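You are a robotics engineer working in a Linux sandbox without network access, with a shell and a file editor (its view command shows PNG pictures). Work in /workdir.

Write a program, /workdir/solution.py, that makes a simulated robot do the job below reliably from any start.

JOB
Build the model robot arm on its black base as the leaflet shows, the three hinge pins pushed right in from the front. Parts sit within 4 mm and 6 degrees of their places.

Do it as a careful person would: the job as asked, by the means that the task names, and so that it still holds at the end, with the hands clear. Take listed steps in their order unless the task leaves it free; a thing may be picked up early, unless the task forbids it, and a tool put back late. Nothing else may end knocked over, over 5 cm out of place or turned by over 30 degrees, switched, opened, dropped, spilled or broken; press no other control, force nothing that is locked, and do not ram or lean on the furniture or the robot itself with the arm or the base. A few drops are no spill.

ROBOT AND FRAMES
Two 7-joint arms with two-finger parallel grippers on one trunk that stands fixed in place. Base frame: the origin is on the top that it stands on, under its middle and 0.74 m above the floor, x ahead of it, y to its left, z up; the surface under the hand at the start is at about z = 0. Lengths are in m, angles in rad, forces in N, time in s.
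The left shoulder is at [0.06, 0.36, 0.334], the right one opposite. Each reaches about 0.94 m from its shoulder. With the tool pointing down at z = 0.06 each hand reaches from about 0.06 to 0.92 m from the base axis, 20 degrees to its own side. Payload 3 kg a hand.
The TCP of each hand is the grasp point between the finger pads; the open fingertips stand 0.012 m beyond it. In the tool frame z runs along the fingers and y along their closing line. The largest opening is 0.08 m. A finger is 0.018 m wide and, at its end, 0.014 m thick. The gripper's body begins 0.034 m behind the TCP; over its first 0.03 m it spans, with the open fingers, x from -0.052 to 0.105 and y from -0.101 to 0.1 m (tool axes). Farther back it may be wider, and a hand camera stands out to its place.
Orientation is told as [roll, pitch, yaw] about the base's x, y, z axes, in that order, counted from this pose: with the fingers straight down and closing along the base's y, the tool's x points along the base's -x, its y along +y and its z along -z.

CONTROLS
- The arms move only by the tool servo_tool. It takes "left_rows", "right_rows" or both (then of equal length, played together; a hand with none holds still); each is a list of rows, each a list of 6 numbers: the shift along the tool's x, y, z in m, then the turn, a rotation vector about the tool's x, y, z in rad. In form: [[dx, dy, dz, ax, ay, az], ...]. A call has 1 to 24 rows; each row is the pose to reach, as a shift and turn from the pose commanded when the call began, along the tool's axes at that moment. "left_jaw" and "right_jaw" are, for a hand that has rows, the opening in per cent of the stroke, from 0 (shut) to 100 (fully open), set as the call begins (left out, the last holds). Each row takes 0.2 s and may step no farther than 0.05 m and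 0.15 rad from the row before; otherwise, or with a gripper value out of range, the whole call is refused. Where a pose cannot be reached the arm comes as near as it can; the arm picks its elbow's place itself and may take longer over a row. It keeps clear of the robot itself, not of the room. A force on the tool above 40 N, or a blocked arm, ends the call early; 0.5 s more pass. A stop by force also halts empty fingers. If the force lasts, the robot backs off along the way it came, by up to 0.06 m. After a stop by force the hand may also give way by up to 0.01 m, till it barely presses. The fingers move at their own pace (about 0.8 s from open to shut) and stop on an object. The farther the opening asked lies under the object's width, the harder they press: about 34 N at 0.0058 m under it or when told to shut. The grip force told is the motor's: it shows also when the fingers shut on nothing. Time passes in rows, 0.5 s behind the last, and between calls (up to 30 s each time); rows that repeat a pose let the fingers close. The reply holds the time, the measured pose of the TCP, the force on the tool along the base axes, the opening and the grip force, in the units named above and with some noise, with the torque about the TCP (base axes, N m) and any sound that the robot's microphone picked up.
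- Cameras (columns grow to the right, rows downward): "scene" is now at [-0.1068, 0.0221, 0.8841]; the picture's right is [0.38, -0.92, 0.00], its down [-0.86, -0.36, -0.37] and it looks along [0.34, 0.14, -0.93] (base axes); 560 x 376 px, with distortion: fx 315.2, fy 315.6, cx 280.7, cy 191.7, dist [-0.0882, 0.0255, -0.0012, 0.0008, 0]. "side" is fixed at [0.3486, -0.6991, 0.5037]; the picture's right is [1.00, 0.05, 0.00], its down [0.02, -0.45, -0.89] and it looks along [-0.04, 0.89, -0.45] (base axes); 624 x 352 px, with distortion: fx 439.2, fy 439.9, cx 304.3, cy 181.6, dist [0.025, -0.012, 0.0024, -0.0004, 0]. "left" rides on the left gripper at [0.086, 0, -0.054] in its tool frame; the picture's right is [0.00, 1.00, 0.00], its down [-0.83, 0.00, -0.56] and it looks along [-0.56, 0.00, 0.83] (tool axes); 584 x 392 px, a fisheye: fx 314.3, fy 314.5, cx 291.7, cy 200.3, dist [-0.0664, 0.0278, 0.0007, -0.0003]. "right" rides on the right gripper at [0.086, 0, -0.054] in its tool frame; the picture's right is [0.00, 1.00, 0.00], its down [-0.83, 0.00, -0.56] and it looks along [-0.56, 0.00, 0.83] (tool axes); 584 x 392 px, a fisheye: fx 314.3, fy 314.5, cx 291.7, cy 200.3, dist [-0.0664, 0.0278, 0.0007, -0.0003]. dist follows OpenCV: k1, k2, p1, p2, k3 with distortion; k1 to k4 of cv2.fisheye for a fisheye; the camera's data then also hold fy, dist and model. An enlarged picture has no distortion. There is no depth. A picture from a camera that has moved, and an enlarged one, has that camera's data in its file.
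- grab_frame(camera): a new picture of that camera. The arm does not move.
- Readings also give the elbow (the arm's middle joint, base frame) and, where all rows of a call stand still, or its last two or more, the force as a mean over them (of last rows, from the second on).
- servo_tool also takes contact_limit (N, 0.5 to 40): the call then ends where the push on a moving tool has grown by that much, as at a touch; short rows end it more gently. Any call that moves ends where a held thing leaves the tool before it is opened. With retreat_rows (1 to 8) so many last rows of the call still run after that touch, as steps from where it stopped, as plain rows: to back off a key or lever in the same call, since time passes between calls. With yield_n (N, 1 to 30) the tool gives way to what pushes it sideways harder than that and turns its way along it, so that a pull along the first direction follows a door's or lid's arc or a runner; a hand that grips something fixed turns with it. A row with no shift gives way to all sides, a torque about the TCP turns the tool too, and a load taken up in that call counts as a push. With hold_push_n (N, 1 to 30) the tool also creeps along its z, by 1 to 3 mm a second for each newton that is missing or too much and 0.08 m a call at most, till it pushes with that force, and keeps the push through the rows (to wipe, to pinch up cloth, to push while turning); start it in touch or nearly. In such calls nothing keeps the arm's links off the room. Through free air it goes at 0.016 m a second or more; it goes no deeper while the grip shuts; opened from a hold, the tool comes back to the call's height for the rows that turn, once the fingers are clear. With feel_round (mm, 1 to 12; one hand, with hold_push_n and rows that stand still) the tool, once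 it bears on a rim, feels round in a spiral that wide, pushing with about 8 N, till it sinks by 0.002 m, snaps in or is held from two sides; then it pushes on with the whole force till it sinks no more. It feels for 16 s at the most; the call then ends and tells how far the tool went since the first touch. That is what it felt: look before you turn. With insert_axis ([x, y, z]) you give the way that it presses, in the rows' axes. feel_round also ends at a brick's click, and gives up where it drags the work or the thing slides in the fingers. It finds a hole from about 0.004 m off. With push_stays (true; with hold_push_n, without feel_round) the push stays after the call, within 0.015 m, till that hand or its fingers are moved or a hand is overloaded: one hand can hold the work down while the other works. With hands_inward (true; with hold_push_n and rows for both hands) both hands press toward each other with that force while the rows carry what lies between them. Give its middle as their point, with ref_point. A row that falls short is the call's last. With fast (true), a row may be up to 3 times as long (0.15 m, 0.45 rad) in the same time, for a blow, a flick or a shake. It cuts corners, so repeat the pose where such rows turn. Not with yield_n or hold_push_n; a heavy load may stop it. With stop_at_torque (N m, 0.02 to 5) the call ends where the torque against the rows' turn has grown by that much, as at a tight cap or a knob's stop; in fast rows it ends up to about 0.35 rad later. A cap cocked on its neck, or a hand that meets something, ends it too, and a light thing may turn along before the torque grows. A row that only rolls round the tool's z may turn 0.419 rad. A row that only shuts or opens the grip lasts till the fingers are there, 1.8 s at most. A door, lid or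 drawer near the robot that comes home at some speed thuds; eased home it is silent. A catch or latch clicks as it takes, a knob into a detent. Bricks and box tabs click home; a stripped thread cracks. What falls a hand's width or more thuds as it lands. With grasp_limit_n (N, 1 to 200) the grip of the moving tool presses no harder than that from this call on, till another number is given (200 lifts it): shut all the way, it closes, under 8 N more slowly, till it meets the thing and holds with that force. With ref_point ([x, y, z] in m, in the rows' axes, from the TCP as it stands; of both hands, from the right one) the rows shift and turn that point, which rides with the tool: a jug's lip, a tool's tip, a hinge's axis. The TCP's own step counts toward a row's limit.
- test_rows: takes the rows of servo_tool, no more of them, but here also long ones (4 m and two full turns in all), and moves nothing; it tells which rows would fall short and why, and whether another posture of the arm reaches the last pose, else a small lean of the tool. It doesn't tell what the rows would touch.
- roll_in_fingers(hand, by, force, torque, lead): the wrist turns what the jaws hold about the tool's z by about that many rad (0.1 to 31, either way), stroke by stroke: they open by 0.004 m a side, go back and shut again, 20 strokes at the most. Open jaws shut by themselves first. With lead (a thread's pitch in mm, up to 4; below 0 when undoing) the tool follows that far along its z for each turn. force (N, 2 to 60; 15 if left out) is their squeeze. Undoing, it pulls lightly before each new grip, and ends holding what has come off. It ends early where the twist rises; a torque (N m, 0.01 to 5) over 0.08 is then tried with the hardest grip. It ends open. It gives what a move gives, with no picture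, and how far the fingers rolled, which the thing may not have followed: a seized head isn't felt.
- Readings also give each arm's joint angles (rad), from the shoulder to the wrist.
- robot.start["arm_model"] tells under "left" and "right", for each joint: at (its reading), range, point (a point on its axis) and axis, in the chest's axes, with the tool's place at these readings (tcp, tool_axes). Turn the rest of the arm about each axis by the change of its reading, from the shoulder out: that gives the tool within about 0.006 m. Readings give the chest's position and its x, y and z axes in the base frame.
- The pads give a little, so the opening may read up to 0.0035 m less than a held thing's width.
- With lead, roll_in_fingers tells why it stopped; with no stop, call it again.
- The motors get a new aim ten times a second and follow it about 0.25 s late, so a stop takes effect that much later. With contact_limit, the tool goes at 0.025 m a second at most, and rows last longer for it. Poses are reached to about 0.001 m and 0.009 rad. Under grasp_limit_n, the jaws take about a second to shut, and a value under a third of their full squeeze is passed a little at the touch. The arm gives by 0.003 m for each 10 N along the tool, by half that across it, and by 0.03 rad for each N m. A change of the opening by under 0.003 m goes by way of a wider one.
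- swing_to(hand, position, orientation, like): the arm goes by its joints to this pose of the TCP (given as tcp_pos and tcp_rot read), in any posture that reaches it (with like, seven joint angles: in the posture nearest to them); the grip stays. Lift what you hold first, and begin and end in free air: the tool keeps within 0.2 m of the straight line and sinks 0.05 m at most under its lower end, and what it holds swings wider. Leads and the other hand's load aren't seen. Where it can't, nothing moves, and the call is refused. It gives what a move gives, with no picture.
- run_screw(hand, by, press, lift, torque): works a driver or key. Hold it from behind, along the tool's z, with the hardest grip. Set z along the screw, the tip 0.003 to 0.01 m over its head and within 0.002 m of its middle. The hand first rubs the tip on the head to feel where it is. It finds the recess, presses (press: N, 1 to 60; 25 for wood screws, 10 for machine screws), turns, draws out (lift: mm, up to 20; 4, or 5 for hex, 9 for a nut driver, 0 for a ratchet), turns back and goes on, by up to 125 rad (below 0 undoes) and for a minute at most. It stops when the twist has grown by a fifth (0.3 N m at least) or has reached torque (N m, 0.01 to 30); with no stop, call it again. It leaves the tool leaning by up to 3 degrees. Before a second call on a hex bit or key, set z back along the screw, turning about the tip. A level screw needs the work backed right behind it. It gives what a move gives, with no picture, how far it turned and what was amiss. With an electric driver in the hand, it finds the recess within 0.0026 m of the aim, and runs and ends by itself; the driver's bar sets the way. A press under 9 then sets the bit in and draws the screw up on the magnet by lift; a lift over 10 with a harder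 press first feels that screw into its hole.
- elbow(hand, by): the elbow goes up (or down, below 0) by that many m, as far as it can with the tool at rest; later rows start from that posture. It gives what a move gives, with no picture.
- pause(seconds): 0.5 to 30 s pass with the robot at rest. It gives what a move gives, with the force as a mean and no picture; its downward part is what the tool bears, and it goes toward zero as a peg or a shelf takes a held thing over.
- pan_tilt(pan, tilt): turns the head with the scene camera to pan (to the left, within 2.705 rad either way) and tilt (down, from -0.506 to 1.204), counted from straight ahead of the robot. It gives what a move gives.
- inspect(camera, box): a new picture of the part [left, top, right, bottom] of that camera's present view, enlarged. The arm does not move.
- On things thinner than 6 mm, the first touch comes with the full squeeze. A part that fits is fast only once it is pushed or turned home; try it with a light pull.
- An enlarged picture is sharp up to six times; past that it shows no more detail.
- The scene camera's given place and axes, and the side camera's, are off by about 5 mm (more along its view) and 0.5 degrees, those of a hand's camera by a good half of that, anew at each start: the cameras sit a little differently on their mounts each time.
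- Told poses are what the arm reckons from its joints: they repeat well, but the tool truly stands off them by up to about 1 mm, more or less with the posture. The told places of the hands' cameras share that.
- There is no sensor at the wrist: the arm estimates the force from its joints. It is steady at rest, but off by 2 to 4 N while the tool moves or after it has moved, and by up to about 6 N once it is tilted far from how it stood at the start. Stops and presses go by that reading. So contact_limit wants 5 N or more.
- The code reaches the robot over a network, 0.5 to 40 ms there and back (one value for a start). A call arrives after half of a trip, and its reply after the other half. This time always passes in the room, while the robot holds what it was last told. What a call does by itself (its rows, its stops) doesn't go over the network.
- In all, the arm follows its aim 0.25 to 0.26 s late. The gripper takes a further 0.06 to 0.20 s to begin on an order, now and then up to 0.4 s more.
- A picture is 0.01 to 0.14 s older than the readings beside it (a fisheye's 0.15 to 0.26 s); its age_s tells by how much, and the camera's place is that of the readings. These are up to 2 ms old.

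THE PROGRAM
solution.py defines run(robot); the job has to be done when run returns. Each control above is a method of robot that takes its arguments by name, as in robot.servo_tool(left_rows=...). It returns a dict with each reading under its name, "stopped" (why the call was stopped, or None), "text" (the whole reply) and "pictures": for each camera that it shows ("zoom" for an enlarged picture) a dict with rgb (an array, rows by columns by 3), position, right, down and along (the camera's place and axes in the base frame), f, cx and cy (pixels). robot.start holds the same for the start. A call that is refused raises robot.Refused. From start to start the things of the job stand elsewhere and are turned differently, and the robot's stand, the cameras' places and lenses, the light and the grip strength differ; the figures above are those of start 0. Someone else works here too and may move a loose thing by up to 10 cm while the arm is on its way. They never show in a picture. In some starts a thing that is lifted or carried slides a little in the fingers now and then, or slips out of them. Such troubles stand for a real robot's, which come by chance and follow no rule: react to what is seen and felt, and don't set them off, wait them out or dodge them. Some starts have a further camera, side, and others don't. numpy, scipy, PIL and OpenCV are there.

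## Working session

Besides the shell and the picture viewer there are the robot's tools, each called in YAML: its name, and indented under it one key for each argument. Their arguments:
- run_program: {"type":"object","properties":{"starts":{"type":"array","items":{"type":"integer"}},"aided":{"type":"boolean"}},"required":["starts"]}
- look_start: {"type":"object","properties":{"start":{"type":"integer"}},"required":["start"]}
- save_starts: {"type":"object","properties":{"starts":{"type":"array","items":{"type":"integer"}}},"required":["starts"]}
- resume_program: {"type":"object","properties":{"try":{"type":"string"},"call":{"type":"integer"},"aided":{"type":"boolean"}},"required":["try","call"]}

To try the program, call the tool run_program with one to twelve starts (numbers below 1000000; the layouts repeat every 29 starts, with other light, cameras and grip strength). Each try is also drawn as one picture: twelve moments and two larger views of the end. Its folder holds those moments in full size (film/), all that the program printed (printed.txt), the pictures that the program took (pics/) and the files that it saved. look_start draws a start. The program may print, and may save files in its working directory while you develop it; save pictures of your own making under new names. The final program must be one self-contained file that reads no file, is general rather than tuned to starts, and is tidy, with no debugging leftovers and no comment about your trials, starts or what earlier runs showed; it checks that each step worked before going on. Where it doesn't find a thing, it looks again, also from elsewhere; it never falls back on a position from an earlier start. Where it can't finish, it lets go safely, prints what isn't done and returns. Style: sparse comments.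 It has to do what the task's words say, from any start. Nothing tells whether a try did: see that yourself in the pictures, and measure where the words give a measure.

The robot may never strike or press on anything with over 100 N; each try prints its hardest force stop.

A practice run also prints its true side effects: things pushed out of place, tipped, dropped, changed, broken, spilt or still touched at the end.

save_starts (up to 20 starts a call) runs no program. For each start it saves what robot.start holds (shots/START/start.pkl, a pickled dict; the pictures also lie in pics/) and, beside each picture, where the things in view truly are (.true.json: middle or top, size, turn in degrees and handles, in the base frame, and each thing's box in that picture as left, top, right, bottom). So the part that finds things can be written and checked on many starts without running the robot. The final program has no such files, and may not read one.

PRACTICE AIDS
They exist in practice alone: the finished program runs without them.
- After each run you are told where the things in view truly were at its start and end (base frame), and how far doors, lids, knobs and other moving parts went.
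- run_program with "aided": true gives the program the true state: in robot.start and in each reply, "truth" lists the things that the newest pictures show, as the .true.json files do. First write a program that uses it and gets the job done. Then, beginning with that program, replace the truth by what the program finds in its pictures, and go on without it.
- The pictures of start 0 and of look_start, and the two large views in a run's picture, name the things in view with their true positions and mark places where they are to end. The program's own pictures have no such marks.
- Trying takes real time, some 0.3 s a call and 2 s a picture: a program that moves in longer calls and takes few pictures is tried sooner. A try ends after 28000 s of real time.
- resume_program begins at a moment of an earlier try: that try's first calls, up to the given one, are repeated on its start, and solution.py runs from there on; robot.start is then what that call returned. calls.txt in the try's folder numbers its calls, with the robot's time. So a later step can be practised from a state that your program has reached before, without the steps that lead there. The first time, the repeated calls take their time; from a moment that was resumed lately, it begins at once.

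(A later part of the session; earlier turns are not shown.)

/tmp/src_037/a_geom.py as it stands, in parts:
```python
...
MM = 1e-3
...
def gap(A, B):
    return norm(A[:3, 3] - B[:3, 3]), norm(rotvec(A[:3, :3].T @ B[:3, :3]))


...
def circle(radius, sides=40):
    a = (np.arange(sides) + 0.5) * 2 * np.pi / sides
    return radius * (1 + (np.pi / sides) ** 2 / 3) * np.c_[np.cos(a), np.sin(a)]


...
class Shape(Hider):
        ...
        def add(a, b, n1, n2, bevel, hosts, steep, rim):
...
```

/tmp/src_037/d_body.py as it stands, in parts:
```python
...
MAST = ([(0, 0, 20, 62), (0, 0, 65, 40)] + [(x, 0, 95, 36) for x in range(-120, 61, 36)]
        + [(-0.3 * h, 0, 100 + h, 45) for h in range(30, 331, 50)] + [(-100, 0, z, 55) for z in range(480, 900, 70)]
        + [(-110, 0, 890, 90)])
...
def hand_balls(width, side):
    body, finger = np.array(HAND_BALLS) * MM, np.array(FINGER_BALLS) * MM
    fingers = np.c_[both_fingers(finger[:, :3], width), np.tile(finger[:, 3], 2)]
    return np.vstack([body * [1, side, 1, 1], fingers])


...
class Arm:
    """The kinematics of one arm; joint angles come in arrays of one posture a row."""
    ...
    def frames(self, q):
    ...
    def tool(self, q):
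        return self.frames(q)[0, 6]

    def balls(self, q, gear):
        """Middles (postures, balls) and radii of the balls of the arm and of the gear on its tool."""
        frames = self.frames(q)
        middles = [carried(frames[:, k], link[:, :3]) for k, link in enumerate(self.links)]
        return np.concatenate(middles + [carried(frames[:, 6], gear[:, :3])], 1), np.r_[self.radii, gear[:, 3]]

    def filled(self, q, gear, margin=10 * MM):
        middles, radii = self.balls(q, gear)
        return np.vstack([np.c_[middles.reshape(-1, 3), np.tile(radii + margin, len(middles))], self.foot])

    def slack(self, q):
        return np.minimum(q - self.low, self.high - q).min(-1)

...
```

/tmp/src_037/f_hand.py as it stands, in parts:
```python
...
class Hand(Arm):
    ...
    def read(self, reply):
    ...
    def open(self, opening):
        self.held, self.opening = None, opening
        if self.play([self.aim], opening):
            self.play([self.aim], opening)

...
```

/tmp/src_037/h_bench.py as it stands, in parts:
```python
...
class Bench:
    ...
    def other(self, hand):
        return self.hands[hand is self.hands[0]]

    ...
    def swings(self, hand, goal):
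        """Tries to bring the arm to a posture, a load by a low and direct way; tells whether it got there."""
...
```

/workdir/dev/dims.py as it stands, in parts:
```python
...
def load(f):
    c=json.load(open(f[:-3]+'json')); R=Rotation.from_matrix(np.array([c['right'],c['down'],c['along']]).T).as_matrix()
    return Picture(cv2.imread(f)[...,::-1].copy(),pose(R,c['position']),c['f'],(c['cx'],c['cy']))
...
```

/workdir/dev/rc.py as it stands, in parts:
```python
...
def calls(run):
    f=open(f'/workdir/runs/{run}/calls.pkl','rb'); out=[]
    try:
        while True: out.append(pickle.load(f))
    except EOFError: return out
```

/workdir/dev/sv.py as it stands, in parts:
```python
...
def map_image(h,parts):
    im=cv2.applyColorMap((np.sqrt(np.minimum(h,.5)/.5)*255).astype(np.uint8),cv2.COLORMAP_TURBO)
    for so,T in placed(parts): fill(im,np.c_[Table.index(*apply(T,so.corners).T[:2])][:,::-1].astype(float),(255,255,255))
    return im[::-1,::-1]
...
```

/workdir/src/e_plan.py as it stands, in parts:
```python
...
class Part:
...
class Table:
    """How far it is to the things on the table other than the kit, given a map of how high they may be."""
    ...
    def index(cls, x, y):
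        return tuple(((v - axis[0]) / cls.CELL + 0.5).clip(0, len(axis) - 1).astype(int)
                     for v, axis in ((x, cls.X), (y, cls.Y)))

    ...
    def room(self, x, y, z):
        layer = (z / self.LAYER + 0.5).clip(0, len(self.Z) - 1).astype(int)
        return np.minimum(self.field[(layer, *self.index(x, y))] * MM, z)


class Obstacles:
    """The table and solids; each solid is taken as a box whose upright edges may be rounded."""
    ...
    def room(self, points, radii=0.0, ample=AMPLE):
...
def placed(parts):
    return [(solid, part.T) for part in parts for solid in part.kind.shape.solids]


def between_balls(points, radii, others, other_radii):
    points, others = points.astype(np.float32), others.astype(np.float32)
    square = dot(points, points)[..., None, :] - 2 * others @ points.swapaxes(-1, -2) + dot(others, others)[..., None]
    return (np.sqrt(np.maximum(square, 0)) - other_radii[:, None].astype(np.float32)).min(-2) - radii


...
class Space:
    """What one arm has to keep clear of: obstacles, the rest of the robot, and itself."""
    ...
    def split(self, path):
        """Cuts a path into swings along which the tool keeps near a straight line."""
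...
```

```bash
cd /workdir; export OMP_NUM_THREADS=1 OPENBLAS_NUM_THREADS=1; cat dev/rc.py; cat > /tmp/t28.py <<'EOF'
exec(open('/workdir/dev/sim.py').read().split("if __name__")[0]); exec(open('/workdir/dev/rc.py').read())
for run,hn in (('037_start52','right'),('037_start97','left')):
    C=calls(run); st=C[0][2]
    h,ps=pickle.load(open(f'/workdir/runs/{run}/map.pkl','rb'))
    arm=Arm(st,hn); other=Arm(st,'left' if hn=='right' else 'right')
    for i,(n,a,r) in enumerate(C):
        if n=='swing_to' and isinstance(r,dict) and r['stopped'] and 'held thing' not in r['stopped']:
            prev=[c[2] for c in C[:i] if isinstance(c[2],dict) and hn+'_joint angles' in c[2]][-1]
            q0,q1,qs=np.array(prev[hn+'_joint angles']),np.array(a['like']),np.array(r[hn+'_joint angles'])
            print(run,i,'\n',q0,'\n',qs,'\n',q1,'\n frac',(qs-q0)/(q1-q0),'other',r[other.name+'_joint angles'],'F',r[hn+'_contact_force'],r[hn+'_wrist_torque'],'tcp',r[hn+'_tcp_pos'],r[hn+'_elbow'],'t',prev['time'],r['time'])
            print(r['text'][-600:])
            g=hand_balls(r[hn+'_grip_width'],arm.side); tb=Table(h)
            ob=other.filled(np.array(r[other.name+'_joint angles']),hand_balls(.08,other.side),0)
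            for f in np.linspace(0,1,11):
                q=q0+f*(q1-q0); P,R=arm.balls(q,g)
                a1=Obstacles(tb,placed([Part(NAMES[k],T) for k,T in ps if k in('base','parts rack','pin rest')])).room(P[0],R,.2)[5:]
                a2=between_balls(P,R,ob[:,:3],ob[:,3])[0]; M=np.array(MAST)*MM; a3=between_balls(P,R,M[:,:3],M[:,3])[0]
                print(round(f,1),'table',round(a1.min()*1e3),a1.argmin()+5,P[0,a1.argmin()+5],'other',round(a2.min()*1e3),a2.argmin(),'mast',round(a3.min()*1e3),a3.argmin(),'tcp',arm.tool(q)[:3,3])
            break
EOF
timeout 200 python /tmp/t28.py
```

```text
import pickle,numpy as np
np.set_printoptions(precision=3,suppress=True,linewidth=200)
def calls(run):
    f=open(f'/workdir/runs/{run}/calls.pkl','rb'); out=[]
    try:
        while True: out.append(pickle.load(f))
    except EOFError: return out
037_start52 426 
 [-0.206  0.258 -0.332  1.855  0.34   1.398 -1.531] 
 [-0.194  0.26  -0.311  1.895  0.34   1.368 -1.642] 
 [ 0.538  0.395 -0.739  2.329  0.566  1.182 -3.078] 
 frac [ 0.016  0.015 -0.052  0.084  0.     0.139  0.072] other [0.583, -0.298, 0.012, 1.798, 0.005, 1.642, -0.007] F [-0.3, -1.3, 0.0] [0.26, -0.06, -0.18] tcp [0.5603, -0.5657, 0.2607] [0.21, -0.415, 0.619] t 675.7 677.0
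2607]
right_tcp_rot: [0.368, -0.234, 0.958]
right_contact_force: [-0.3, -1.3, 0.0]
right_wrist_torque: [0.26, -0.06, -0.18]
right_grip_width: 0.046
right_grip_force: 0.1
right_joint angles: [-0.194, 0.26, -0.311, 1.895, 0.34, 1.368, -1.642]
right_elbow: [0.21, -0.415, 0.619]
chest position: [0.0001, 0.0001, 0.3341]
chest axes: [[1.0, 0.0, 0.0], [0.0, 1.0, 0.0], [0.0, 0.0, 1.0]]
head pan, tilt: [0.199, 1.169]
stops so far: 1, the hardest at 40 N
stopped (right hand): the force on the tool passed its limit at 40 N (the readings are from after the stop); the commanded pose is now the measured one
0.0 table 29 46 [ 0.509 -0.677  0.32 ] other 352 13 mast 219 6 tcp [ 0.561 -0.584  0.278]
0.1 table 23 46 [ 0.521 -0.662  0.292] other 343 13 mast 216 6 tcp [ 0.558 -0.56   0.255]
0.2 table 38 46 [ 0.531 -0.645  0.264] other 333 13 mast 214 6 tcp [ 0.554 -0.537  0.233]
0.3 table 52 41 [ 0.636 -0.558  0.258] other 323 13 mast 212 6 tcp [ 0.547 -0.515  0.212]
0.4 table 56 41 [ 0.631 -0.526  0.239] other 312 13 mast 210 6 tcp [ 0.538 -0.494  0.192]
0.5 table 64 41 [ 0.623 -0.496  0.222] other 302 13 mast 209 6 tcp [ 0.528 -0.474  0.173]
0.6 table 74 49 [ 0.61  -0.488  0.247] other 291 13 mast 209 6 tcp [ 0.515 -0.456  0.156]
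0.7 table 85 46 [ 0.554 -0.541  0.147] other 280 13 mast 208 6 tcp [ 0.502 -0.439  0.14 ]
0.8 table 94 30 [ 0.583 -0.521  0.328] other 270 13 mast 208 6 tcp [ 0.487 -0.424  0.125]
0.9 table 79 40 [ 0.43  -0.487  0.159] other 259 13 mast 209 6 tcp [ 0.471 -0.411  0.111]
1.0 table 62 40 [ 0.422 -0.482  0.141] other 249 13 mast 210 6 tcp [ 0.454 -0.399  0.099]
037_start97 683 
 [ 0.541  0.726  0.431  1.726 -0.663  0.764  1.569] 
 [ 0.178  0.686  0.714  2.068 -0.646  0.37   0.763] 
 [ 0.488  0.802  1.039  1.734 -0.891  2.364 -1.591] 
 frac [ 6.862 -0.526  0.465 41.505 -0.074 -0.246  0.255] other [0.578, 0.251, 0.026, 1.248, -0.01, 1.644, 0.005] F [0.3, 0.4, 0.3] [0.05, -0.16, -0.21] tcp [0.4248, -0.1475, 0.0994] [0.2949, 0.263, 0.5391] t 1006.4 1009.4
act_force: [-0.7, -0.4, -1.7]
right_wrist_torque: [-0.05, -0.09, -0.07]
right_grip_width: 0.0799
right_grip_force: 0.1
right_joint angles: [0.578, 0.251, 0.026, 1.248, -0.01, 1.644, 0.005]
right_elbow: [0.1921, -0.272, 0.62]
the left forearm leant on something, up to 46 N
chest position: [-0.0001, 0.0, 0.334]
chest axes: [[1.0, 0.0001, 0.0001], [-0.0001, 1.0, 0.0], [-0.0001, 0.0, 1.0]]
head pan, tilt: [0.199, 1.171]
hardest press of base, trunk or arm so far: 45 N
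stops so far: 1
stopped (left hand): the arm was blocked (forearm on something outside); the commanded pose is now the measured one
0.0 table 20 52 [ 0.478 -0.149  0.093] other 112 19 mast 210 6 tcp [ 0.482 -0.169  0.097]
0.1 table 30 52 [ 0.455 -0.138  0.09 ] other 117 19 mast 210 6 tcp [ 0.451 -0.159  0.09 ]
0.2 table 50 55 [ 0.414 -0.162  0.079] other 123 19 mast 210 6 tcp [ 0.423 -0.146  0.089]
0.3 table 54 55 [ 0.383 -0.141  0.083] other 129 19 mast 210 6 tcp [ 0.397 -0.131  0.094]
0.4 table 71 55 [ 0.356 -0.118  0.094] other 134 18 mast 210 6 tcp [ 0.374 -0.115  0.103]
0.5 table 88 52 [ 0.375 -0.097  0.117] other 138 18 mast 184 40 tcp [ 0.354 -0.099  0.118]
0.6 table 99 34 [ 0.409 -0.145  0.162] other 140 26 mast 167 40 tcp [ 0.336 -0.082  0.137]
0.7 table 113 52 [ 0.338 -0.074  0.15 ] other 121 26 mast 174 40 tcp [ 0.322 -0.067  0.16 ]
0.8 table 118 34 [ 0.345 -0.14   0.159] other 103 26 mast 191 48 tcp [ 0.309 -0.053  0.187]
0.9 table 130 34 [ 0.309 -0.124  0.167] other 88 26 mast 185 48 tcp [ 0.299 -0.04   0.218]
1.0 table 150 34 [ 0.274 -0.101  0.186] other 75 26 mast 191 34 tcp [ 0.289 -0.029  0.252]
```

```bash
cd /workdir; export OMP_NUM_THREADS=1 OPENBLAS_NUM_THREADS=1; cat > /tmp/t29.py <<'EOF'
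exec(open('/workdir/dev/sim.py').read().split("if __name__")[0]); exec(open('/workdir/dev/rc.py').read())
C=calls('037_start97'); arm=Arm(C[0][2],'left'); n,a,r=C[683]
q0=np.array([ 0.541,0.726,0.431,1.726,-0.663,0.764,1.569]); q1=np.array(a['like']); qs=np.array(r['left_joint angles'])
Ts=arm.tool(qs)
for f in np.linspace(0,.5,11):
    T=arm.tool(q0+f*(q1-q0)); print(round(f,2),np.round(gap(T,Ts),3),T[:3,2],T[2,3].round(3))
print(Ts[:3,2])
P,R=arm.balls(qs,hand_balls(.028,arm.side)); print(P[0,15:30])
# all swings: how far from like
import glob
big=[];tot=0
for d in sorted(glob.glob('/workdir/runs/03[4-7]_start*')):
    try: C=calls(d.split('/')[-1])
    except Exception: continue
    last={}
    for i,(n,a,r) in enumerate(C):
        if n=='swing_to' and isinstance(r,dict):
            tot+=1; h=a['hand']; dq=np.array(r[h+'_joint angles'])-a['like']
            if abs(dq).max()>.25 and not r['stopped']: print(d[-12:],i,dq.round(2),'from',last[h].round(2),'to',np.round(a['like'],2))
        if isinstance(r,dict):
            for h in('left','right'):
                if h+'_joint angles' in r: last[h]=np.array(r[h+'_joint angles'])
print(tot)
h,ps=pickle.load(open('/workdir/runs/037_start52/map.pkl','rb'))
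im=map_image(h,[Part(NAMES[k],T) for k,T in ps]).copy()
i,k=Table.index(np.array(.509),np.array(-.677)); cv2.circle(im,(int(h.shape[1]-1-k),int(h.shape[0]-1-i)),3,(0,0,255),-1)
cv2.imwrite('/tmp/map.png',cv2.resize(im,None,fx=2,fy=2,interpolation=0))
EOF
timeout 300 python /tmp/t29.py | cut -c1-200 | head -60; ls runs/037_start52/film
```

```text
0.0 [0.061 0.82 ] [ 0.174  0.04  -0.984] 0.097
0.05 [0.045 0.696] [ 0.153  0.102 -0.983] 0.093
0.1 [0.03  0.607] [ 0.135  0.163 -0.977] 0.09
0.15 [0.017 0.569] [ 0.121  0.225 -0.967] 0.089
0.2 [0.011 0.592] [ 0.11   0.286 -0.952] 0.089
0.25 [0.02  0.669] [ 0.102  0.346 -0.933] 0.091
0.3 [0.033 0.785] [ 0.098  0.404 -0.91 ] 0.094
0.35 [0.047 0.924] [ 0.097  0.46  -0.882] 0.098
0.4 [0.06  1.077] [ 0.099  0.515 -0.852] 0.103
0.45 [0.074 1.237] [ 0.104  0.567 -0.817] 0.11
0.5 [0.088 1.401] [ 0.113  0.616 -0.78 ] 0.118
[ 0.016 -0.289 -0.957]
[[ 0.313  0.281  0.527]
 [ 0.332  0.301  0.515]
 [ 0.346  0.247  0.514]
 [ 0.365  0.192  0.514]
 [ 0.37   0.156  0.485]
 [ 0.376  0.126  0.447]
 [ 0.341  0.095  0.421]
 [ 0.313  0.066  0.396]
 [ 0.305  0.039  0.365]
 [ 0.306  0.014  0.333]
 [ 0.319 -0.011  0.297]
 [ 0.324 -0.026  0.278]
 [ 0.36  -0.017  0.275]
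 [ 0.407 -0.005  0.273]
 [ 0.41  -0.047  0.291]]
s/034_start1 144 [-0.3  -0.    0.29 -0.   -0.04  0.01  0.03] from [ 0.02 -0.29 -0.02  1.79 -0.    1.65  0.01] to [ 1.25  0.04 -0.57  2.84 -0.59  0.25 -1.31]
/034_start16 222 [ 0.29  0.   -0.29  0.   -0.01 -0.    0.  ] from [-0.7   0.22  0.51  2.5   0.06  0.96  0.27] to [-0.92 -0.01  0.73  2.88  0.58  1.04  1.51]
/034_start16 647 [-0.36  0.    0.36 -0.    0.   -0.    0.  ] from [ 1.07  0.05 -0.02  2.06 -0.1   1.14 -1.64] to [ 1.51 -0.   -0.24  2.17 -0.03  0.95 -2.37]
s/034_start2 263 [ 0.28 -0.   -0.29  0.    0.01  0.01 -0.  ] from [-0.8  -0.17  0.44  2.76  1.11  1.47  0.47] to [-1.17  0.02  0.89  2.57  0.98  1.4   1.47]
s/034_start2 603 [-0.56  0.27  0.24 -0.07  0.11  0.49 -0.34] from [ 0.28 -0.51 -1.12  2.6   0.82  2.24  1.04] to [-0.08 -1.58 -0.52  2.94  0.91  1.94  0.23]
s/034_start2 830 [-0.37 -0.05  0.41 -0.01 -0.08  0.1   0.02] from [ 0.79  0.31 -0.44  1.77 -1.05  2.22  0.29] to [ 0.94  0.33 -0.6   1.95 -1.4   2.41  0.38]
/034_start35 328 [-0.1  -0.39 -0.08 -0.01  0.26  0.06 -0.3 ] from [-1.55  0.92  1.01  2.46  0.44  1.33 -0.55] to [-1.74  1.35  1.85  2.09  0.03  1.66 -0.41]
/034_start35 731 [-0.27  0.    0.27 -0.   -0.    0.   -0.  ] from [ 0.62 -0.14 -0.18  2.74 -0.05  0.54 -0.97] to [ 1.15  0.01 -0.06  1.97 -0.16  0.81 -0.07]
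s/034_start5 440 [-0.08  0.4   0.24 -0.51  3.01 -0.88  3.44] from [-0.36 -0.51  0.24  2.71  0.18  1.04 -1.7 ] to [-0.02 -1.45  0.35  2.94 -0.39  0.35 -2.35]
s/034_start5 460 [ 0.93  0.53 -0.3  -0.09 -0.48  0.56  0.49] from [ 0.8  -0.3   0.    1.8  -0.    1.64  0.  ] to [ 0.01 -1.23  0.7   2.22 -0.52  1.58  0.27]
s/034_start5 829 [-0.51  0.09  0.06 -0.02  0.2   0.07 -0.35] from [ 0.81 -0.67 -0.3   1.85 -0.02  1.94 -0.65] to [ 1.6  -1.05 -0.24  1.85  0.1   2.03 -1.22]
/034_start68 235 [-0.28  0.    0.28 -0.    0.01  0.01 -0.01] from [-0.4  -0.14  0.65  2.7   0.84  0.95 -2.04] to [ 0.13 -0.03  0.01  2.7   0.04  0.64  0.1 ]
/034_start68 435 [-0.25  0.    0.25 -0.   -0.    0.   -0.  ] from [-1.36  0.25 -0.05  1.26  0.02  1.64 -0.01] to [-0.4  -0.01  0.15  2.07  0.33  1.57  0.34]
/034_start68 481 [-0.65  0.    0.65  0.   -0.01 -0.    0.01] from [ 0.22 -0.02  0.48  2.15  0.19  1.23 -2.54] to [ 0.85  0.01 -0.2   2.45 -0.38  0.62  0.6 ]
/034_start68 497 [ 0.73 -0.   -0.73  0.    0.01 -0.01 -0.01] from [ 0.73 -0.02 -0.6   2.72 -0.12  0.36 -0.37] to [ 0.2   0.01  0.45  2.45 -0.39  0.62  0.61]
/034_start68 511 [ 2.01 -2.58 -2.6   0.31  3.96  1.79 -3.09] from [-1.64  1.14  1.48  2.26 -2.05 -0.04  1.24] to [-2.27  1.63  2.    2.35 -2.16 -0.48  1.6 ]
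/034_start68 564 [-0.37  0.    0.36 -0.   -0.    0.   -0.  ] from [ 0.63  0.01  0.21  1.83 -0.03  1.5  -1.24] to [ 0.92  0.02 -0.23  2.32 -0.3   0.79  0.22]
/035_start18 491 [ 0.28 -0.   -0.29  0.    0.   -0.    0.  ] from [-1.44  0.13  0.    1.21 -0.99  0.88  0.22] to [-1.53  0.02  0.29  1.16 -2.03  0.14  0.45]
/035_start18 492 [ 0.4  -0.   -0.41  0.    0.02 -0.02 -0.01] from [-1.24  0.01  0.    1.16 -2.03  0.14  0.45] to [-1.37  0.04  0.57  1.71 -1.67 -0.11  0.58]
/035_start19 868 [-0.32 -0.    0.32 -0.   -0.03  0.01  0.02] from [ 0.65  0.15 -0.39  2.52  0.6   1.05 -2.04] to [ 1.32  0.04 -0.39  2.08 -0.19  0.23 -1.6 ]
/035_start20 294 [-0.4   0.23  0.13 -0.03  0.04  0.13 -0.39] from [ 1.01 -0.83 -1.05  2.53  0.41  1.68  1.58] to [ 1.05 -1.33 -0.59  2.42  0.29  2.19  0.96]
/035_start20 653 [ 0.36  0.01 -0.36 -0.01  0.    0.01 -0.  ] from [ 0.96 -0.15  0.25  1.29 -0.01  1.42 -0.96] to [ 0.55 -0.    0.59  1.22 -0.22  1.41 -1.29]
/035_start21 235 [ 0.58  0.07 -0.27 -0.05 -0.39  0.37  0.18] from [ 0.   -0.3   0.    1.8   0.    1.64  0.  ] to [ 0.26 -0.91  0.28  2.37 -0.94  0.58 -1.22]
s/035_start7 808 [ 0.43  0.   -0.43 -0.    0.01  0.   -0.  ] from [ 1.53 -0.11 -0.41  2.05 -0.04  1.28  0.06] to [ 1.15  0.01  0.17  2.36 -0.49  0.63 -0.71]
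s/035_start7 829 [-0.61  0.    0.61  0.   -0.02  0.    0.01] from [ 0.99  0.05  0.36  2.59 -0.23  0.71 -0.68] to [ 1.58  0.02 -0.26  2.36 -0.48  0.64 -0.71]
/037_start34 777 [-0.63  0.03  0.26  0.05  0.34 -0.38 -0.19] from [-0.98 -0.08  0.53  2.5  -0.22  1.42 -0.38] to [ 0.17 -0.91 -0.21  2.23 -1.19  1.56 -0.2 ]
/037_start40 301 [-3.31  0.33 -0.89  0.21  0.08 -0.61 -3.68] from [ 0.97 -0.55  0.17  2.6  -0.34  1.64 -1.22] to [ 1.18 -1.22  0.47  1.68  0.06  2.81  0.79]
/037_start40 676 [-0.71 -0.83  0.02 -0.08  0.69  0.38 -0.59] from [-1.26  1.34  1.48  1.74  0.23  2.13  1.02] to [-0.84  1.12  2.1   1.8   0.13  1.64 -1.09]
/037_start44 454 [-0.2  -0.35 -0.08  0.03  0.37 -0.12 -0.29] from [-1.45  1.1   1.34  2.45 -0.73  1.11 -1.8 ] to [-1.63  1.51  2.12  2.07 -0.54  1.35 -1.28]
/037_start52 87 [-0.29  0.    0.3  -0.    0.05  0.01 -0.04] from [ 0.1  -0.01  0.81  2.75  0.5   0.02 -1.82] to [-0.01 -0.02  0.21  2.84  0.46  0.02 -0.32]
/037_start52 778 [ 0.67  0.55  0.05 -0.05 -0.23  0.17  0.7 ] from [ 0.78 -0.6   0.01  1.5   0.01  1.64 -0.01] to [ 1.17 -1.25  0.72  1.74 -0.13  2.25 -0.13]
5803
00_0s.png
01_32s.png
02_112s.png
03_157s.png
04_275s.png
05_377s.png
06_583s.png
07_764s.png
08_947s.png
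09_1107s.png
10_1316s.png
11_1480s.png
```

View /tmp/map.png

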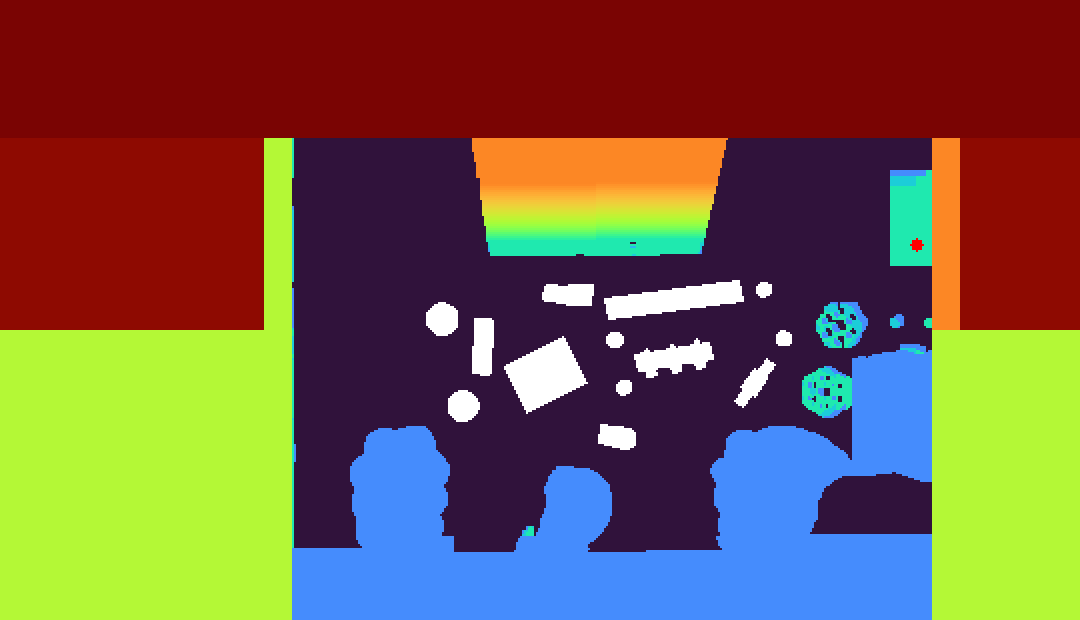

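```bash
cd /workdir; python - <<'EOF'
import cv2,glob,pickle,json
import numpy as np
print(glob.glob('shots/23/pics/*'))
a=cv2.imread('runs/037_start52/film/07_764s.png'); print(a.shape)
ims=[cv2.resize(cv2.imread(f),(640,400)) for f in glob.glob('shots/23/pics/*scene.png')+glob.glob('shots/23/pics/*side.png')]+[cv2.resize(a,(640,400))]
cv2.imwrite('/tmp/v.png',np.hstack(ims))
names=set()
for f in glob.glob('shots/*/pics/*.true.json'):
    d=json.load(open(f)); d=d if isinstance(d,list) else d.get('things',d)
    for t in d:
        if t['name'] not in names: names.add(t['name']); print(t['name'],t.get('size'),t.get('centre') or t.get('middle') or t.get('top'))
EOF
```

```text
['shots/23/pics/000_scene.png', 'shots/23/pics/000_left.json', 'shots/23/pics/000_left.png', 'shots/23/pics/000_side.true.json', 'shots/23/pics/000_scene.json', 'shots/23/pics/000_scene.true.json', 'shots/23/pics/000_right.true.json', 'shots/23/pics/000_right.png', 'shots/23/pics/000_left.true.json', 'shots/23/pics/000_side.json', 'shots/23/pics/000_right.json', 'shots/23/pics/000_side.png']
(400, 640, 3)
model base [0.132, 0.1, 0.064] [0.28, 0.094, 0.032]
dial ring [0.059, 0.059, 0.01] [0.136, 0.09, 0.005]
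turret [0.062, 0.062, 0.07] [0.4, 0.101, 0.035]
lower arm [0.036, 0.02, 0.11] [0.335, 0.228, 0.01]
elbow housing [0.094, 0.04, 0.09] [0.172, 0.262, 0.045]
forearm [0.106, 0.032, 0.032] [0.133, -0.065, 0.016]
wrist housing [0.072, 0.04, 0.036] [0.094, -0.173, 0.018]
hinge pin [0.018, 0.018, 0.056] [0.269, -0.158, 0.014]
axis motor [0.028, 0.028, 0.04] [0.421, -0.352, 0.02]
tool flange [0.03, 0.03, 0.036] [0.482, -0.278, 0.018]
stylus [0.014, 0.014, 0.084] [0.355, -0.297, 0.046]
leaflet [0.42, 0.193, 0.265] [0.586, 0.083, 0.133]
parts rack [0.27, 0.04, 0.036] [0.426, -0.233, 0.018]
```

View /tmp/v.png

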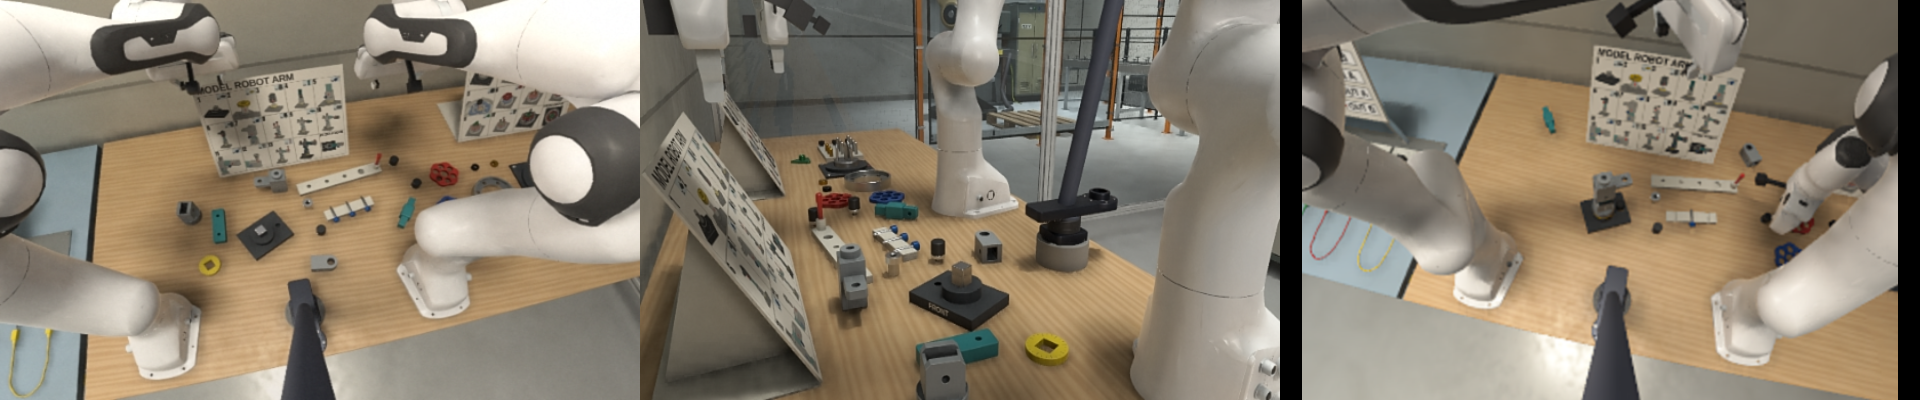

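```bash
cd /workdir; export OMP_NUM_THREADS=1 OPENBLAS_NUM_THREADS=1; cat /tmp/dr_b.txt | cut -c1-4 | sort | uniq -c; grep FAIL /tmp/dr_b.txt; cat > /tmp/t30.py <<'EOF'
exec(open('/workdir/dev/rc.py').read())
import glob
rows=[]
for d in sorted(glob.glob('/workdir/runs/03[0-7]_start*')):
    try: C=calls(d.split('/')[-1])
    except Exception: continue
    last={}; t=0
    for i,(n,a,r) in enumerate(C):
        if n=='swing_to' and isinstance(r,dict):
            h=a['hand']; o='left' if h=='right' else 'right'
            rows.append((d.split('/')[-1],i,h,last[h],np.array(a['like']),np.array(r[h+'_joint angles']),r['time']-t,r['stopped'],C[i-1][0],last[o],r[h+'_grip_width'],r['text']))
        if isinstance(r,dict):
            t=r.get('time',t)
            for h in('left','right'):
                if h+'_joint angles' in r: last[h]=np.array(r[h+'_joint angles'])
pickle.dump((rows,C[0][2]),open('/tmp/swings.pkl','wb'))
ok=[r for r in rows if r[8]=='swing_to' and not r[7]]
x=np.array([abs(r[5]-r[3]).max() for r in ok]); y=np.array([r[6] for r in ok])
for lo in np.arange(0,5,.4):
    m=(x>=lo)&(x<lo+.4)
    if m.any(): print(round(lo,1),m.sum(),np.percentile(y[m],[0,10,50,90,99,100]).round(1))
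import collections,re
print(collections.Counter(re.sub(r'[-\d.]+','#',l) for r in rows for l in r[11].splitlines() if not l.startswith(('time','left_','right_','chest','head'))).most_common(12))
EOF
timeout 300 python /tmp/t30.py | cut -c1-1500
```

```text
     22 ok  
0.0 603 [0.7 1.  1.2 1.7 2.2 5.4]
0.4 1744 [ 1.2  1.5  1.8  2.4  3.  17.6]
0.8 1131 [ 1.8  2.   2.3  2.9  3.3 32.3]
1.2 538 [2.3 2.5 2.8 3.2 4.5 8.7]
1.6 223 [2.9 2.9 3.2 3.8 4.4 4.6]
2.0 118 [3.4 3.5 3.7 4.1 4.9 5.1]
2.4 81 [3.9 4.  4.2 4.6 5.7 5.9]
2.8 58 [4.5 4.6 4.8 5.1 6.  6. ]
3.2 21 [5.  5.1 5.3 6.  6.6 6.7]
3.6 8 [5.6 5.7 5.8 6.1 6.2 6.2]
4.0 5 [6.2 6.3 6.7 7.6 8.  8.1]
4.4 6 [7.  7.  7.1 7.3 7.4 7.4]
[('stops so far: #, the hardest at # N', 322), ('hardest press of base, trunk or arm so far: # N', 91), ('stops so far: #', 91), ('stopped (right hand): the held thing left the tool; the commanded pose is now the measured one', 7), ('heard: thud', 6), ('stopped (left hand): the held thing left the tool; the commanded pose is now the measured one', 5), ('stopped (left hand): the force on the tool passed its limit at # N (the readings are from after the stop); the commanded pose is now the measured one', 2), ('the left forearm leant on something, up to # N', 2), ('stopped (right hand): the force on the tool passed its limit at # N (the readings are from after the stop); the commanded pose is now the measured one', 1), ('stopped (left hand): the arm was blocked (forearm on something outside); the commanded pose is now the measured one', 1)]
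```

```bash
cd /workdir; export OMP_NUM_THREADS=1 OPENBLAS_NUM_THREADS=1; cat > /tmp/t31.py <<'EOF'
exec(open('/workdir/dev/sim.py').read().split("if __name__")[0])
rows,st=pickle.load(open('/tmp/swings.pkl','rb')); arms={h:Arm(st,h) for h in('left','right')}
np.set_printoptions(precision=2)
print(arms['left'].low,arms['left'].high)
for r in rows:
    run,i,h,q0,q1,qe,dt,stop,prev,qo,w,text=r; a=arms[h]
    off=np.linalg.norm(np.subtract(*a.balls(np.array([qe,q1]),hand_balls(w,a.side))[0]),axis=1).max()
    extra=dt-.75-1.35*abs(qe-q0).max()
    if (off>.06 and not stop) or (stop and 'held' not in stop) or (prev=='swing_to' and extra>1.6):
        o=arms['left' if h=='right' else 'right']; q=np.linspace(q0,q1,15)
        sp=Space(a,Obstacles(None,[]),o.filled(qo,hand_balls(.08,o.side),0),0); room=sp.room(q,hand_balls(w,a.side))
        k=np.unravel_index(room.argmin(),room.shape); p=a.frames(q)[:,6,:3,3]
        print(run[-11:],i,h[0],f'off {off:.2f} extra {extra:.1f}','STOP' if stop else '',q0*a.signs,q1*a.signs,'room',round(room.min()*1e3),k[0],k[1],'astray',round(np.linalg.norm(p-np.linspace(p[0],p[-1],15),axis=1).max(),2),'slack',a.slack(q1).round(2))
EOF
timeout 300 python /tmp/t31.py | cut -c1-230
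```

```text
[-2.86 -1.73 -2.86  0.1  -2.86 -0.58 -3.65] [2.86 1.73 2.86 3.04 2.86 3.12 2.08]
030_start12 699 l off 0.37 extra 4.8  [-0.78 -0.6  -0.01  1.5  -0.01  1.64  0.01] [-1.81 -1.63  0.39  1.98 -0.25  2.02 -0.04] room 40 0 0 astray 0.09 slack 0.1
030_start12 700 l off 0.01 extra 1.8  [-0.56 -0.85  0.6   1.83 -0.62  2.6   1.1 ] [-1.67  0.18  0.2   2.25  0.09  2.47 -0.1 ] room -65 10 29 astray 0.11 slack 0.65
030_start12 706 l off 0.18 extra 0.8  [-1.57 -0.38  0.27  2.22 -0.45  2.42 -0.28] [-1.65 -1.04  0.71  2.01 -0.89  2.69 -0.57] room 40 0 0 astray 0.05 slack 0.43
030_start14 700 l off 0.01 extra 4.5  [ 0.62  0.25  0.07  2.6  -0.85  1.94 -0.46] [-0.32  0.04  0.07  2.42 -0.91  1.35  0.66] room 30 14 23 astray 0.03 slack 0.61
030_start14 915 l off 0.25 extra 0.3  [ 0.45 -0.45 -0.01  2.02 -0.27  1.78 -1.44] [-0.47 -1.38  0.66  1.83  0.14  1.8  -1.41] room 40 0 0 astray 0.11 slack 0.35
030_start14 916 l off 0.13 extra 0.2  [ 0.29 -0.77  0.74  1.8  -0.44  1.92 -0.76] [-0.76 -1.26  0.6   2.38 -0.25  1.91 -1.69] room 40 0 0 astray 0.05 slack 0.38
030_start17 284 l off 0.09 extra -0.1 STOP [ 1.93  1.42 -1.61  2.77  1.08  1.79  2.27] [ 1.94  1.24 -1.51  2.68  0.98  1.46  2.02] room 40 0 0 astray 0.0 slack 0.36
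030_start17 613 l off 0.24 extra 1.3 STOP [ 1.04 -0.73 -1.14  2.99 -1.19  1.12  2.71] [ 1.25 -0.58 -0.68  2.96 -0.08  0.79  1.64] room 40 0 0 astray 0.01 slack 0.08
030_start26 285 l off 0.20 extra 3.1  [-0.43  0.25  0.04  1.25 -0.01  1.64  0.01] [-0.34 -1.23 -0.44  2.22  1.83  2.36 -0.55] room 40 0 0 astray 0.12 slack 0.5
030_start26 455 l off 0.01 extra 3.0  [-0.12  0.04 -0.41  2.2   2.13  0.15 -1.05] [ 0.88  0.39 -0.45  2.61  2.4  -0.35 -0.56] room 40 0 0 astray 0.1 slack 0.22
030_start6 314 l off 0.00 extra 2.4  [-0.75  0.91 -0.03  1.23 -1.41  0.78  0.83] [-0.56  0.77 -0.3   1.54 -2.62  0.36 -0.22] room 40 0 0 astray 0.03 slack 0.25
030_start6 315 l off 0.00 extra 1.7  [-0.55  0.77 -0.3   1.54 -2.61  0.36 -0.22] [-0.53  0.58 -0.37  1.87 -1.01  0.53  0.57] room 40 0 0 astray 0.02 slack 1.11
030_start9 613 r off 0.17 extra 0.1  [ 0.91 -1.24 -0.3   2.48 -0.46  1.71 -0.19] [ 0.87 -1.14  0.47  2.75  0.28  0.26 -3.55] room 40 0 0 astray 0.05 slack 0.1
034_start17 112 l off 0.01 extra 1.9  [-0.4  -0.3  -0.    1.79  0.    1.65 -0.  ] [-1.02 -0.29  0.37  2.28  1.38  0.67  0.28] room 40 0 0 astray 0.08 slack 0.76
034_start2 603 l off 0.21 extra -0.0  [-0.28 -0.51  1.12  2.6  -0.81  2.24 -1.04] [ 0.08 -1.58  0.52  2.94 -0.91  1.94 -0.23] room 40 0 0 astray 0.03 slack 0.1
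034_start35 328 l off 0.12 extra 0.9  [ 1.55  0.92 -1.01  2.46 -0.45  1.33  0.55] [ 1.74  1.35 -1.85  2.09 -0.03  1.66  0.41] room 40 0 0 astray 0.04 slack 0.38
034_start4 437 r off 0.00 extra 3.0  [ 0.29 -0.    0.69  2.71 -0.1   1.04 -3.21] [ 0.55 -0.59  0.86  2.94  0.35  0.54 -2.73] room 40 0 0 astray 0.01 slack 0.1
034_start5 440 l off 0.24 extra -0.1  [ 0.36 -0.51 -0.24  2.71 -0.18  1.04  1.71] [ 0.02 -1.45 -0.35  2.94  0.39  0.35  2.35] room 40 0 0 astray 0.06 slack 0.1
034_start5 460 r off 0.26 extra 1.4  [ 0.8  -0.3   0.    1.8  -0.    1.64  0.  ] [ 0.01 -1.23  0.7   2.22 -0.52  1.58  0.27] room 38 14 24 astray 0.05 slack 0.5
034_start5 829 l off 0.13 extra -0.1  [-0.81 -0.67  0.3   1.85  0.02  1.94  0.65] [-1.6  -1.05  0.24  1.85 -0.1   2.03  1.22] room 40 0 0 astray 0.04 slack 0.67
034_start68 511 r off 0.39 extra 0.2  [-1.64  1.14  1.48  2.25 -2.05 -0.04  1.24] [-2.27  1.63  2.    2.35 -2.16 -0.48  1.6 ] room 40 0 0 astray 0.05 slack 0.1
034_start68 512 r off 0.01 extra 1.7  [-0.26 -0.95 -0.61  2.66  1.8   1.32 -1.49] [-1.86  1.27  1.48  2.56 -2.46 -0.3   1.31] room 40 0 0 astray 0.44 slack 0.28
035_start18 771 r off 0.00 extra 1.7  [ 1.    0.95 -0.28  0.67  0.53  2.09 -0.01] [ 1.09  0.18  0.07  2.13  0.62  2.09 -1.04] room 40 0 0 astray 0.05 slack 0.9
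035_start20 294 l off 0.14 extra -0.0  [-1.01 -0.83  1.05  2.53 -0.41  1.68 -1.58] [-1.05 -1.33  0.59  2.42 -0.29  2.19 -0.96] room 40 0 0 astray 0.03 slack 0.4
035_start21 235 r off 0.13 extra -0.0  [ 0.   -0.3   0.    1.8   0.    1.64  0.  ] [ 0.26 -0.91  0.28  2.37 -0.94  0.58 -1.22] room 40 0 0 astray 0.06 slack 0.67
035_start21 486 l off 0.01 extra 5.3  [-0.48  1.02 -0.51  1.22  0.11  1.06  1.78] [-0.55  0.32 -0.8   2.6   1.69  1.43  0.2 ] room 25 14 30 astray 0.06 slack 0.44
035_start21 511 l off 0.00 extra 4.2  [-0.47  0.67 -1.01  2.87  1.74  1.79 -0.02] [-0.53  0.38 -0.89  2.86  1.78  1.71  0.1 ] room 27 12 30 astray 0.0 slack 0.18
035_start21 640 r off 0.01 extra 2.7  [-0.58 -0.3  -0.01  1.8   0.    1.64  0.01] [-0.16 -0.1   0.57  1.82  0.4   1.3  -0.09] room 40 0 0 astray 0.08 slack 1.22
037_start30 106 r off 0.00 extra 2.1  [ 0.   -0.3   0.    1.8  -0.    1.64 -0.  ] [ 0.99  0.14 -0.31  2.76 -0.45  1.47 -1.21] room 40 0 0 astray 0.11 slack 0.28
037_start34 384 r off 0.00 extra 2.2  [-0.57  0.25 -0.03  1.25  0.01  1.64 -0.  ] [ 0.2  -0.33  0.15  1.95 -0.99  1.7  -0.97] room 40 0 0 astray 0.03 slack 1.09
037_start34 432 r off 0.01 extra 5.4  [ 0.74  0.43 -0.41  2.12  0.86  1.07 -2.53] [ 1.57  0.13 -1.21  2.5   0.52  0.91 -2.21] room 40 0 0 astray 0.02 slack 0.54
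037_start34 565 r off 0.01 extra 16.0  [ 0.1   0.07  0.9   2.68  0.61  0.87 -2.63] [ 0.44  0.55  0.76  2.3   0.02  1.2  -2.88] room 40 0 0 astray 0.02 slack 0.74
037_start34 601 r off 0.00 extra 6.2  [ 0.01 -0.3  -0.01  1.8   0.    1.64  0.  ] [ 1.34  0.31 -0.49  1.99 -0.56  1.46  0.98] room 40 0 0 astray 0.05 slack 1.05
037_start34 648 r off 0.01 extra 1.7  [ 0.99  0.18  0.23  2.2  -0.49  1.31  1.34] [ 0.04 -0.01  1.08  2.17 -0.53  0.93  1.48] room 40 0 0 astray 0.01 slack 0.6
037_start34 777 l off 0.15 extra 0.5  [ 0.98 -0.08 -0.53  2.5   0.22  1.42  0.38] [-0.17 -0.91  0.21  2.23  1.19  1.56  0.2 ] room 40 0 0 astray 0.06 slack 0.81
037_start40 301 l off 0.52 extra 1.1  [-0.97 -0.55 -0.17  2.6   0.34  1.64  1.22] [-1.18 -1.22 -0.47  1.68 -0.06  2.81 -0.79] room 40 0 0 astray 0.13 slack 0.32
037_start40 676 r off 0.25 extra 1.5  [-1.26  1.34  1.48  1.74  0.23  2.13  1.02] [-0.84  1.12  2.1   1.8   0.13  1.64 -1.09] room 40 0 0 astray 0.05 slack 0.61
037_start44 454 l off 0.12 extra 1.2  [ 1.45  1.1  -1.33  2.45  0.73  1.11  1.8 ] [ 1.63  1.51 -2.12  2.07  0.54  1.35  1.28] room 40 0 0 astray 0.07 slack 0.22
037_start52 143 r off 0.00 extra 30.1  [-0.4  -0.37  1.64  2.52 -2.21 -0.39  0.81] [ 0.18  0.07  0.94  2.31 -1.18  0.12  0.36] room 38 0 48 astray 0.07 slack 0.69
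037_start52 164 l off 0.01 extra 3.0  [-0.55  0.14 -0.17  2.06 -0.12  1.32 -0.02] [ 0.17 -0.01 -0.38  2.84 -0.51  0.03  0.36] room 40 0 0 astray 0.06 slack 0.2
037_start52 426 r off 0.32 extra 0.4 STOP [-0.21  0.26 -0.33  1.85  0.34  1.4  -1.53] [ 0.54  0.39 -0.74  2.33  0.57  1.18 -3.08] room 40 0 0 astray 0.03 slack 0.57
037_start52 623 r off 0.00 extra 3.1  [-0.09  0.22  0.08  2.42 -0.17  0.67 -0.4 ] [ 0.14  0.15 -0.07  2.44 -0.19  1.15 -0.4 ] room 40 0 0 astray 0.01 slack 0.6
037_start52 768 r off 0.01 extra 1.9  [-0.86  0.72  1.52  2.67 -1.13  0.81 -1.02] [-0.45  0.34  1.29  2.37 -0.74  0.99 -0.66] room 40 0 0 astray 0.02 slack 0.67
037_start52 778 l off 0.22 extra 6.4  [-0.78 -0.6  -0.01  1.5  -0.01  1.64  0.01] [-1.17 -1.25 -0.72  1.74  0.13  2.25  0.13] room 40 0 0 astray 0.08 slack 0.48
037_start56 537 l off 0.00 extra 7.2  [ 0.06  0.7  -1.32  2.54  1.38  0.72  1.7 ] [ 0.09  0.07 -1.26  2.56  0.66  1.04  0.89] room 40 0 0 astray 0.02 slack 0.48
037_start97 683 l off 0.28 extra 1.2 STOP [-0.54  0.73 -0.43  1.73  0.66  0.76 -1.57] [-0.49  0.8  -1.04  1.73  0.89  2.36  1.59] room 40 0 0 astray 0.06 slack 0.76
```

```bash
cd /workdir; export OMP_NUM_THREADS=1 OPENBLAS_NUM_THREADS=1; cat > /tmp/t32.py <<'EOF'
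exec(open('/workdir/dev/sim.py').read().split("if __name__")[0])
rows,st=pickle.load(open('/tmp/swings.pkl','rb')); arms={h:Arm(st,h) for h in('left','right')}
np.set_printoptions(precision=2)
E=[];B=[];Q=[];D=[]
for r in rows:
    run,i,h,q0,q1,qe,dt,stop,prev,qo,w,text=r; a=arms[h]
    off=np.linalg.norm(np.subtract(*a.balls(np.array([qe,q1]),hand_balls(w,a.side))[0]),axis=1).max()
    e=(a.frames(q1)[0,3,:3,3]-a.shoulder)*[1,np.sign(a.shoulder[1]),1]
    bad=(off>.06 and not stop) or run=='037_start97' and i==683
    E.append(e);B.append(bad);Q.append(q1*a.signs);D.append(abs(q1-q0))
    if bad: print(run[-11:],i,h[0],'elbow',e,'->',(a.frames(qe)[0,3,:3,3]-a.shoulder)*[1,np.sign(a.shoulder[1]),1],'tcp',a.tool(q1)[:3,3],'q2',q1[1].round(2))
E,B,Q,D=map(np.array,(E,B,Q,D))
for name,m in (('x<-.1',E[:,0]<-.1),('x<-.15',E[:,0]<-.15),('x<-.2',E[:,0]<-.2),('x<-.25',E[:,0]<-.25),('z<.2',E[:,2]<.2),('z<.15',E[:,2]<.15),('z<.1',E[:,2]<.1),('q2<-.6',Q[:,1]<-.6),('q2<-.8',Q[:,1]<-.8),('q2<-1',Q[:,1]<-1),('q2>1',Q[:,1]>1),('q2>1.2',Q[:,1]>1.2),('|q3|>1.7',abs(Q[:,2])>1.7),('d>2.5',D.max(1)>2.5),('d>3',D.max(1)>3),('d7>3.14',D[:,6]>3.14),('d6>1.5',D[:,5]>1.5)):
    print(name,m.sum(),B[m].sum())
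im=np.full((500,1000,3),255,np.uint8)
for bad in (0,1):
    for e in E[B==bad]:
        for k,(u,v) in enumerate(((e[0],e[2]),(e[0],e[1]))): cv2.circle(im,(int(250+500*k+700*u),int(250-700*v)),1+2*bad,(0,0,255) if bad else (120,120,120),-1)
cv2.imwrite('/tmp/v.png',im)
EOF
timeout 300 python /tmp/t32.py | cut -c1-200
```

```text
030_start12 699 l elbow [0.11 0.3  0.06] -> [-0.14  0.14  0.26] tcp [0.16 0.4  0.69] q2 -1.63
030_start12 706 l elbow [0.07 0.24 0.21] -> [-0.04  0.13  0.3 ] tcp [0.15 0.37 0.69] q2 -1.04
030_start14 915 l elbow [-0.24  0.18  0.12] -> [-0.19  0.    0.27] tcp [0.19 0.64 0.68] q2 -1.38
030_start14 916 l elbow [-0.17  0.23  0.16] -> [-0.2   0.12  0.23] tcp [0.23 0.34 0.55] q2 -1.26
030_start26 285 l elbow [-0.27  0.06  0.18] -> [-0.14  0.18  0.24] tcp [-0.01  0.4   0.84] q2 -1.23
030_start9 613 r elbow [-0.19  0.17  0.2 ] -> [-0.04  0.22  0.24] tcp [0.15 0.02 0.59] q2 -1.14
034_start2 603 l elbow [-0.32  0.02  0.07] -> [-0.24 -0.15  0.16] tcp [0.14 0.27 0.52] q2 -1.58
034_start35 328 l elbow [0.03 0.31 0.09] -> [0.01 0.26 0.2 ] tcp [0.46 0.38 0.45] q2 1.35
034_start5 440 l elbow [-0.3  -0.03  0.11] -> [-0.23 -0.07  0.22] tcp [0.35 0.26 0.58] q2 -1.45
034_start5 460 r elbow [-0.28 -0.05  0.17] -> [-0.11  0.1   0.29] tcp [ 0.23 -0.18  0.67] q2 -1.23
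034_start5 829 l elbow [0.03 0.23 0.23] -> [-0.09  0.2   0.25] tcp [0.13 0.23 0.72] q2 -1.05
034_start68 511 r elbow [-0.15  0.29  0.02] -> [-0.22 -0.01  0.24] tcp [ 0.36 -0.55  0.65] q2 1.63
035_start20 294 l elbow [-0.1   0.27  0.14] -> [-0.17  0.18  0.21] tcp [0.15 0.33 0.53] q2 -1.33
035_start21 235 r elbow [-0.2   0.03  0.26] -> [-0.12  0.13  0.27] tcp [ 0.4  -0.15  0.71] q2 -0.91
037_start34 777 l elbow [-0.2   0.05  0.26] -> [-0.17 -0.09  0.26] tcp [0.33 0.6  0.68] q2 -0.91
037_start40 301 l elbow [-0.14  0.24  0.18] -> [ 0.08 -0.19  0.26] tcp [-0.12  0.42  0.65] q2 -1.22
037_start40 676 r elbow [0.23 0.15 0.17] -> [0.07 0.05 0.32] tcp [ 0.34 -0.05  0.62] q2 1.12
037_start44 454 l elbow [0.05 0.32 0.06] -> [0.   0.28 0.16] tcp [0.54 0.38 0.51] q2 1.51
037_start52 778 l elbow [-0.16  0.24  0.16] -> [-0.01  0.17  0.28] tcp [-0.16  0.3   0.66] q2 -1.25
037_start97 683 l elbow [ 0.19 -0.18  0.19] -> [ 0.23 -0.1   0.21] tcp [ 0.29 -0.03  0.25] q2 0.8
x<-.1 328 13
x<-.15 149 10
x<-.2 67 6
x<-.25 24 4
z<.2 724 15
z<.15 334 8
z<.1 109 5
q2<-.6 407 15
q2<-.8 232 15
q2<-1 110 13
q2>1 218 4
q2>1.2 53 3
|q3|>1.7 98 4
d>2.5 360 2
d>3 167 2
d7>3.14 130 2
d6>1.5 37 1
```

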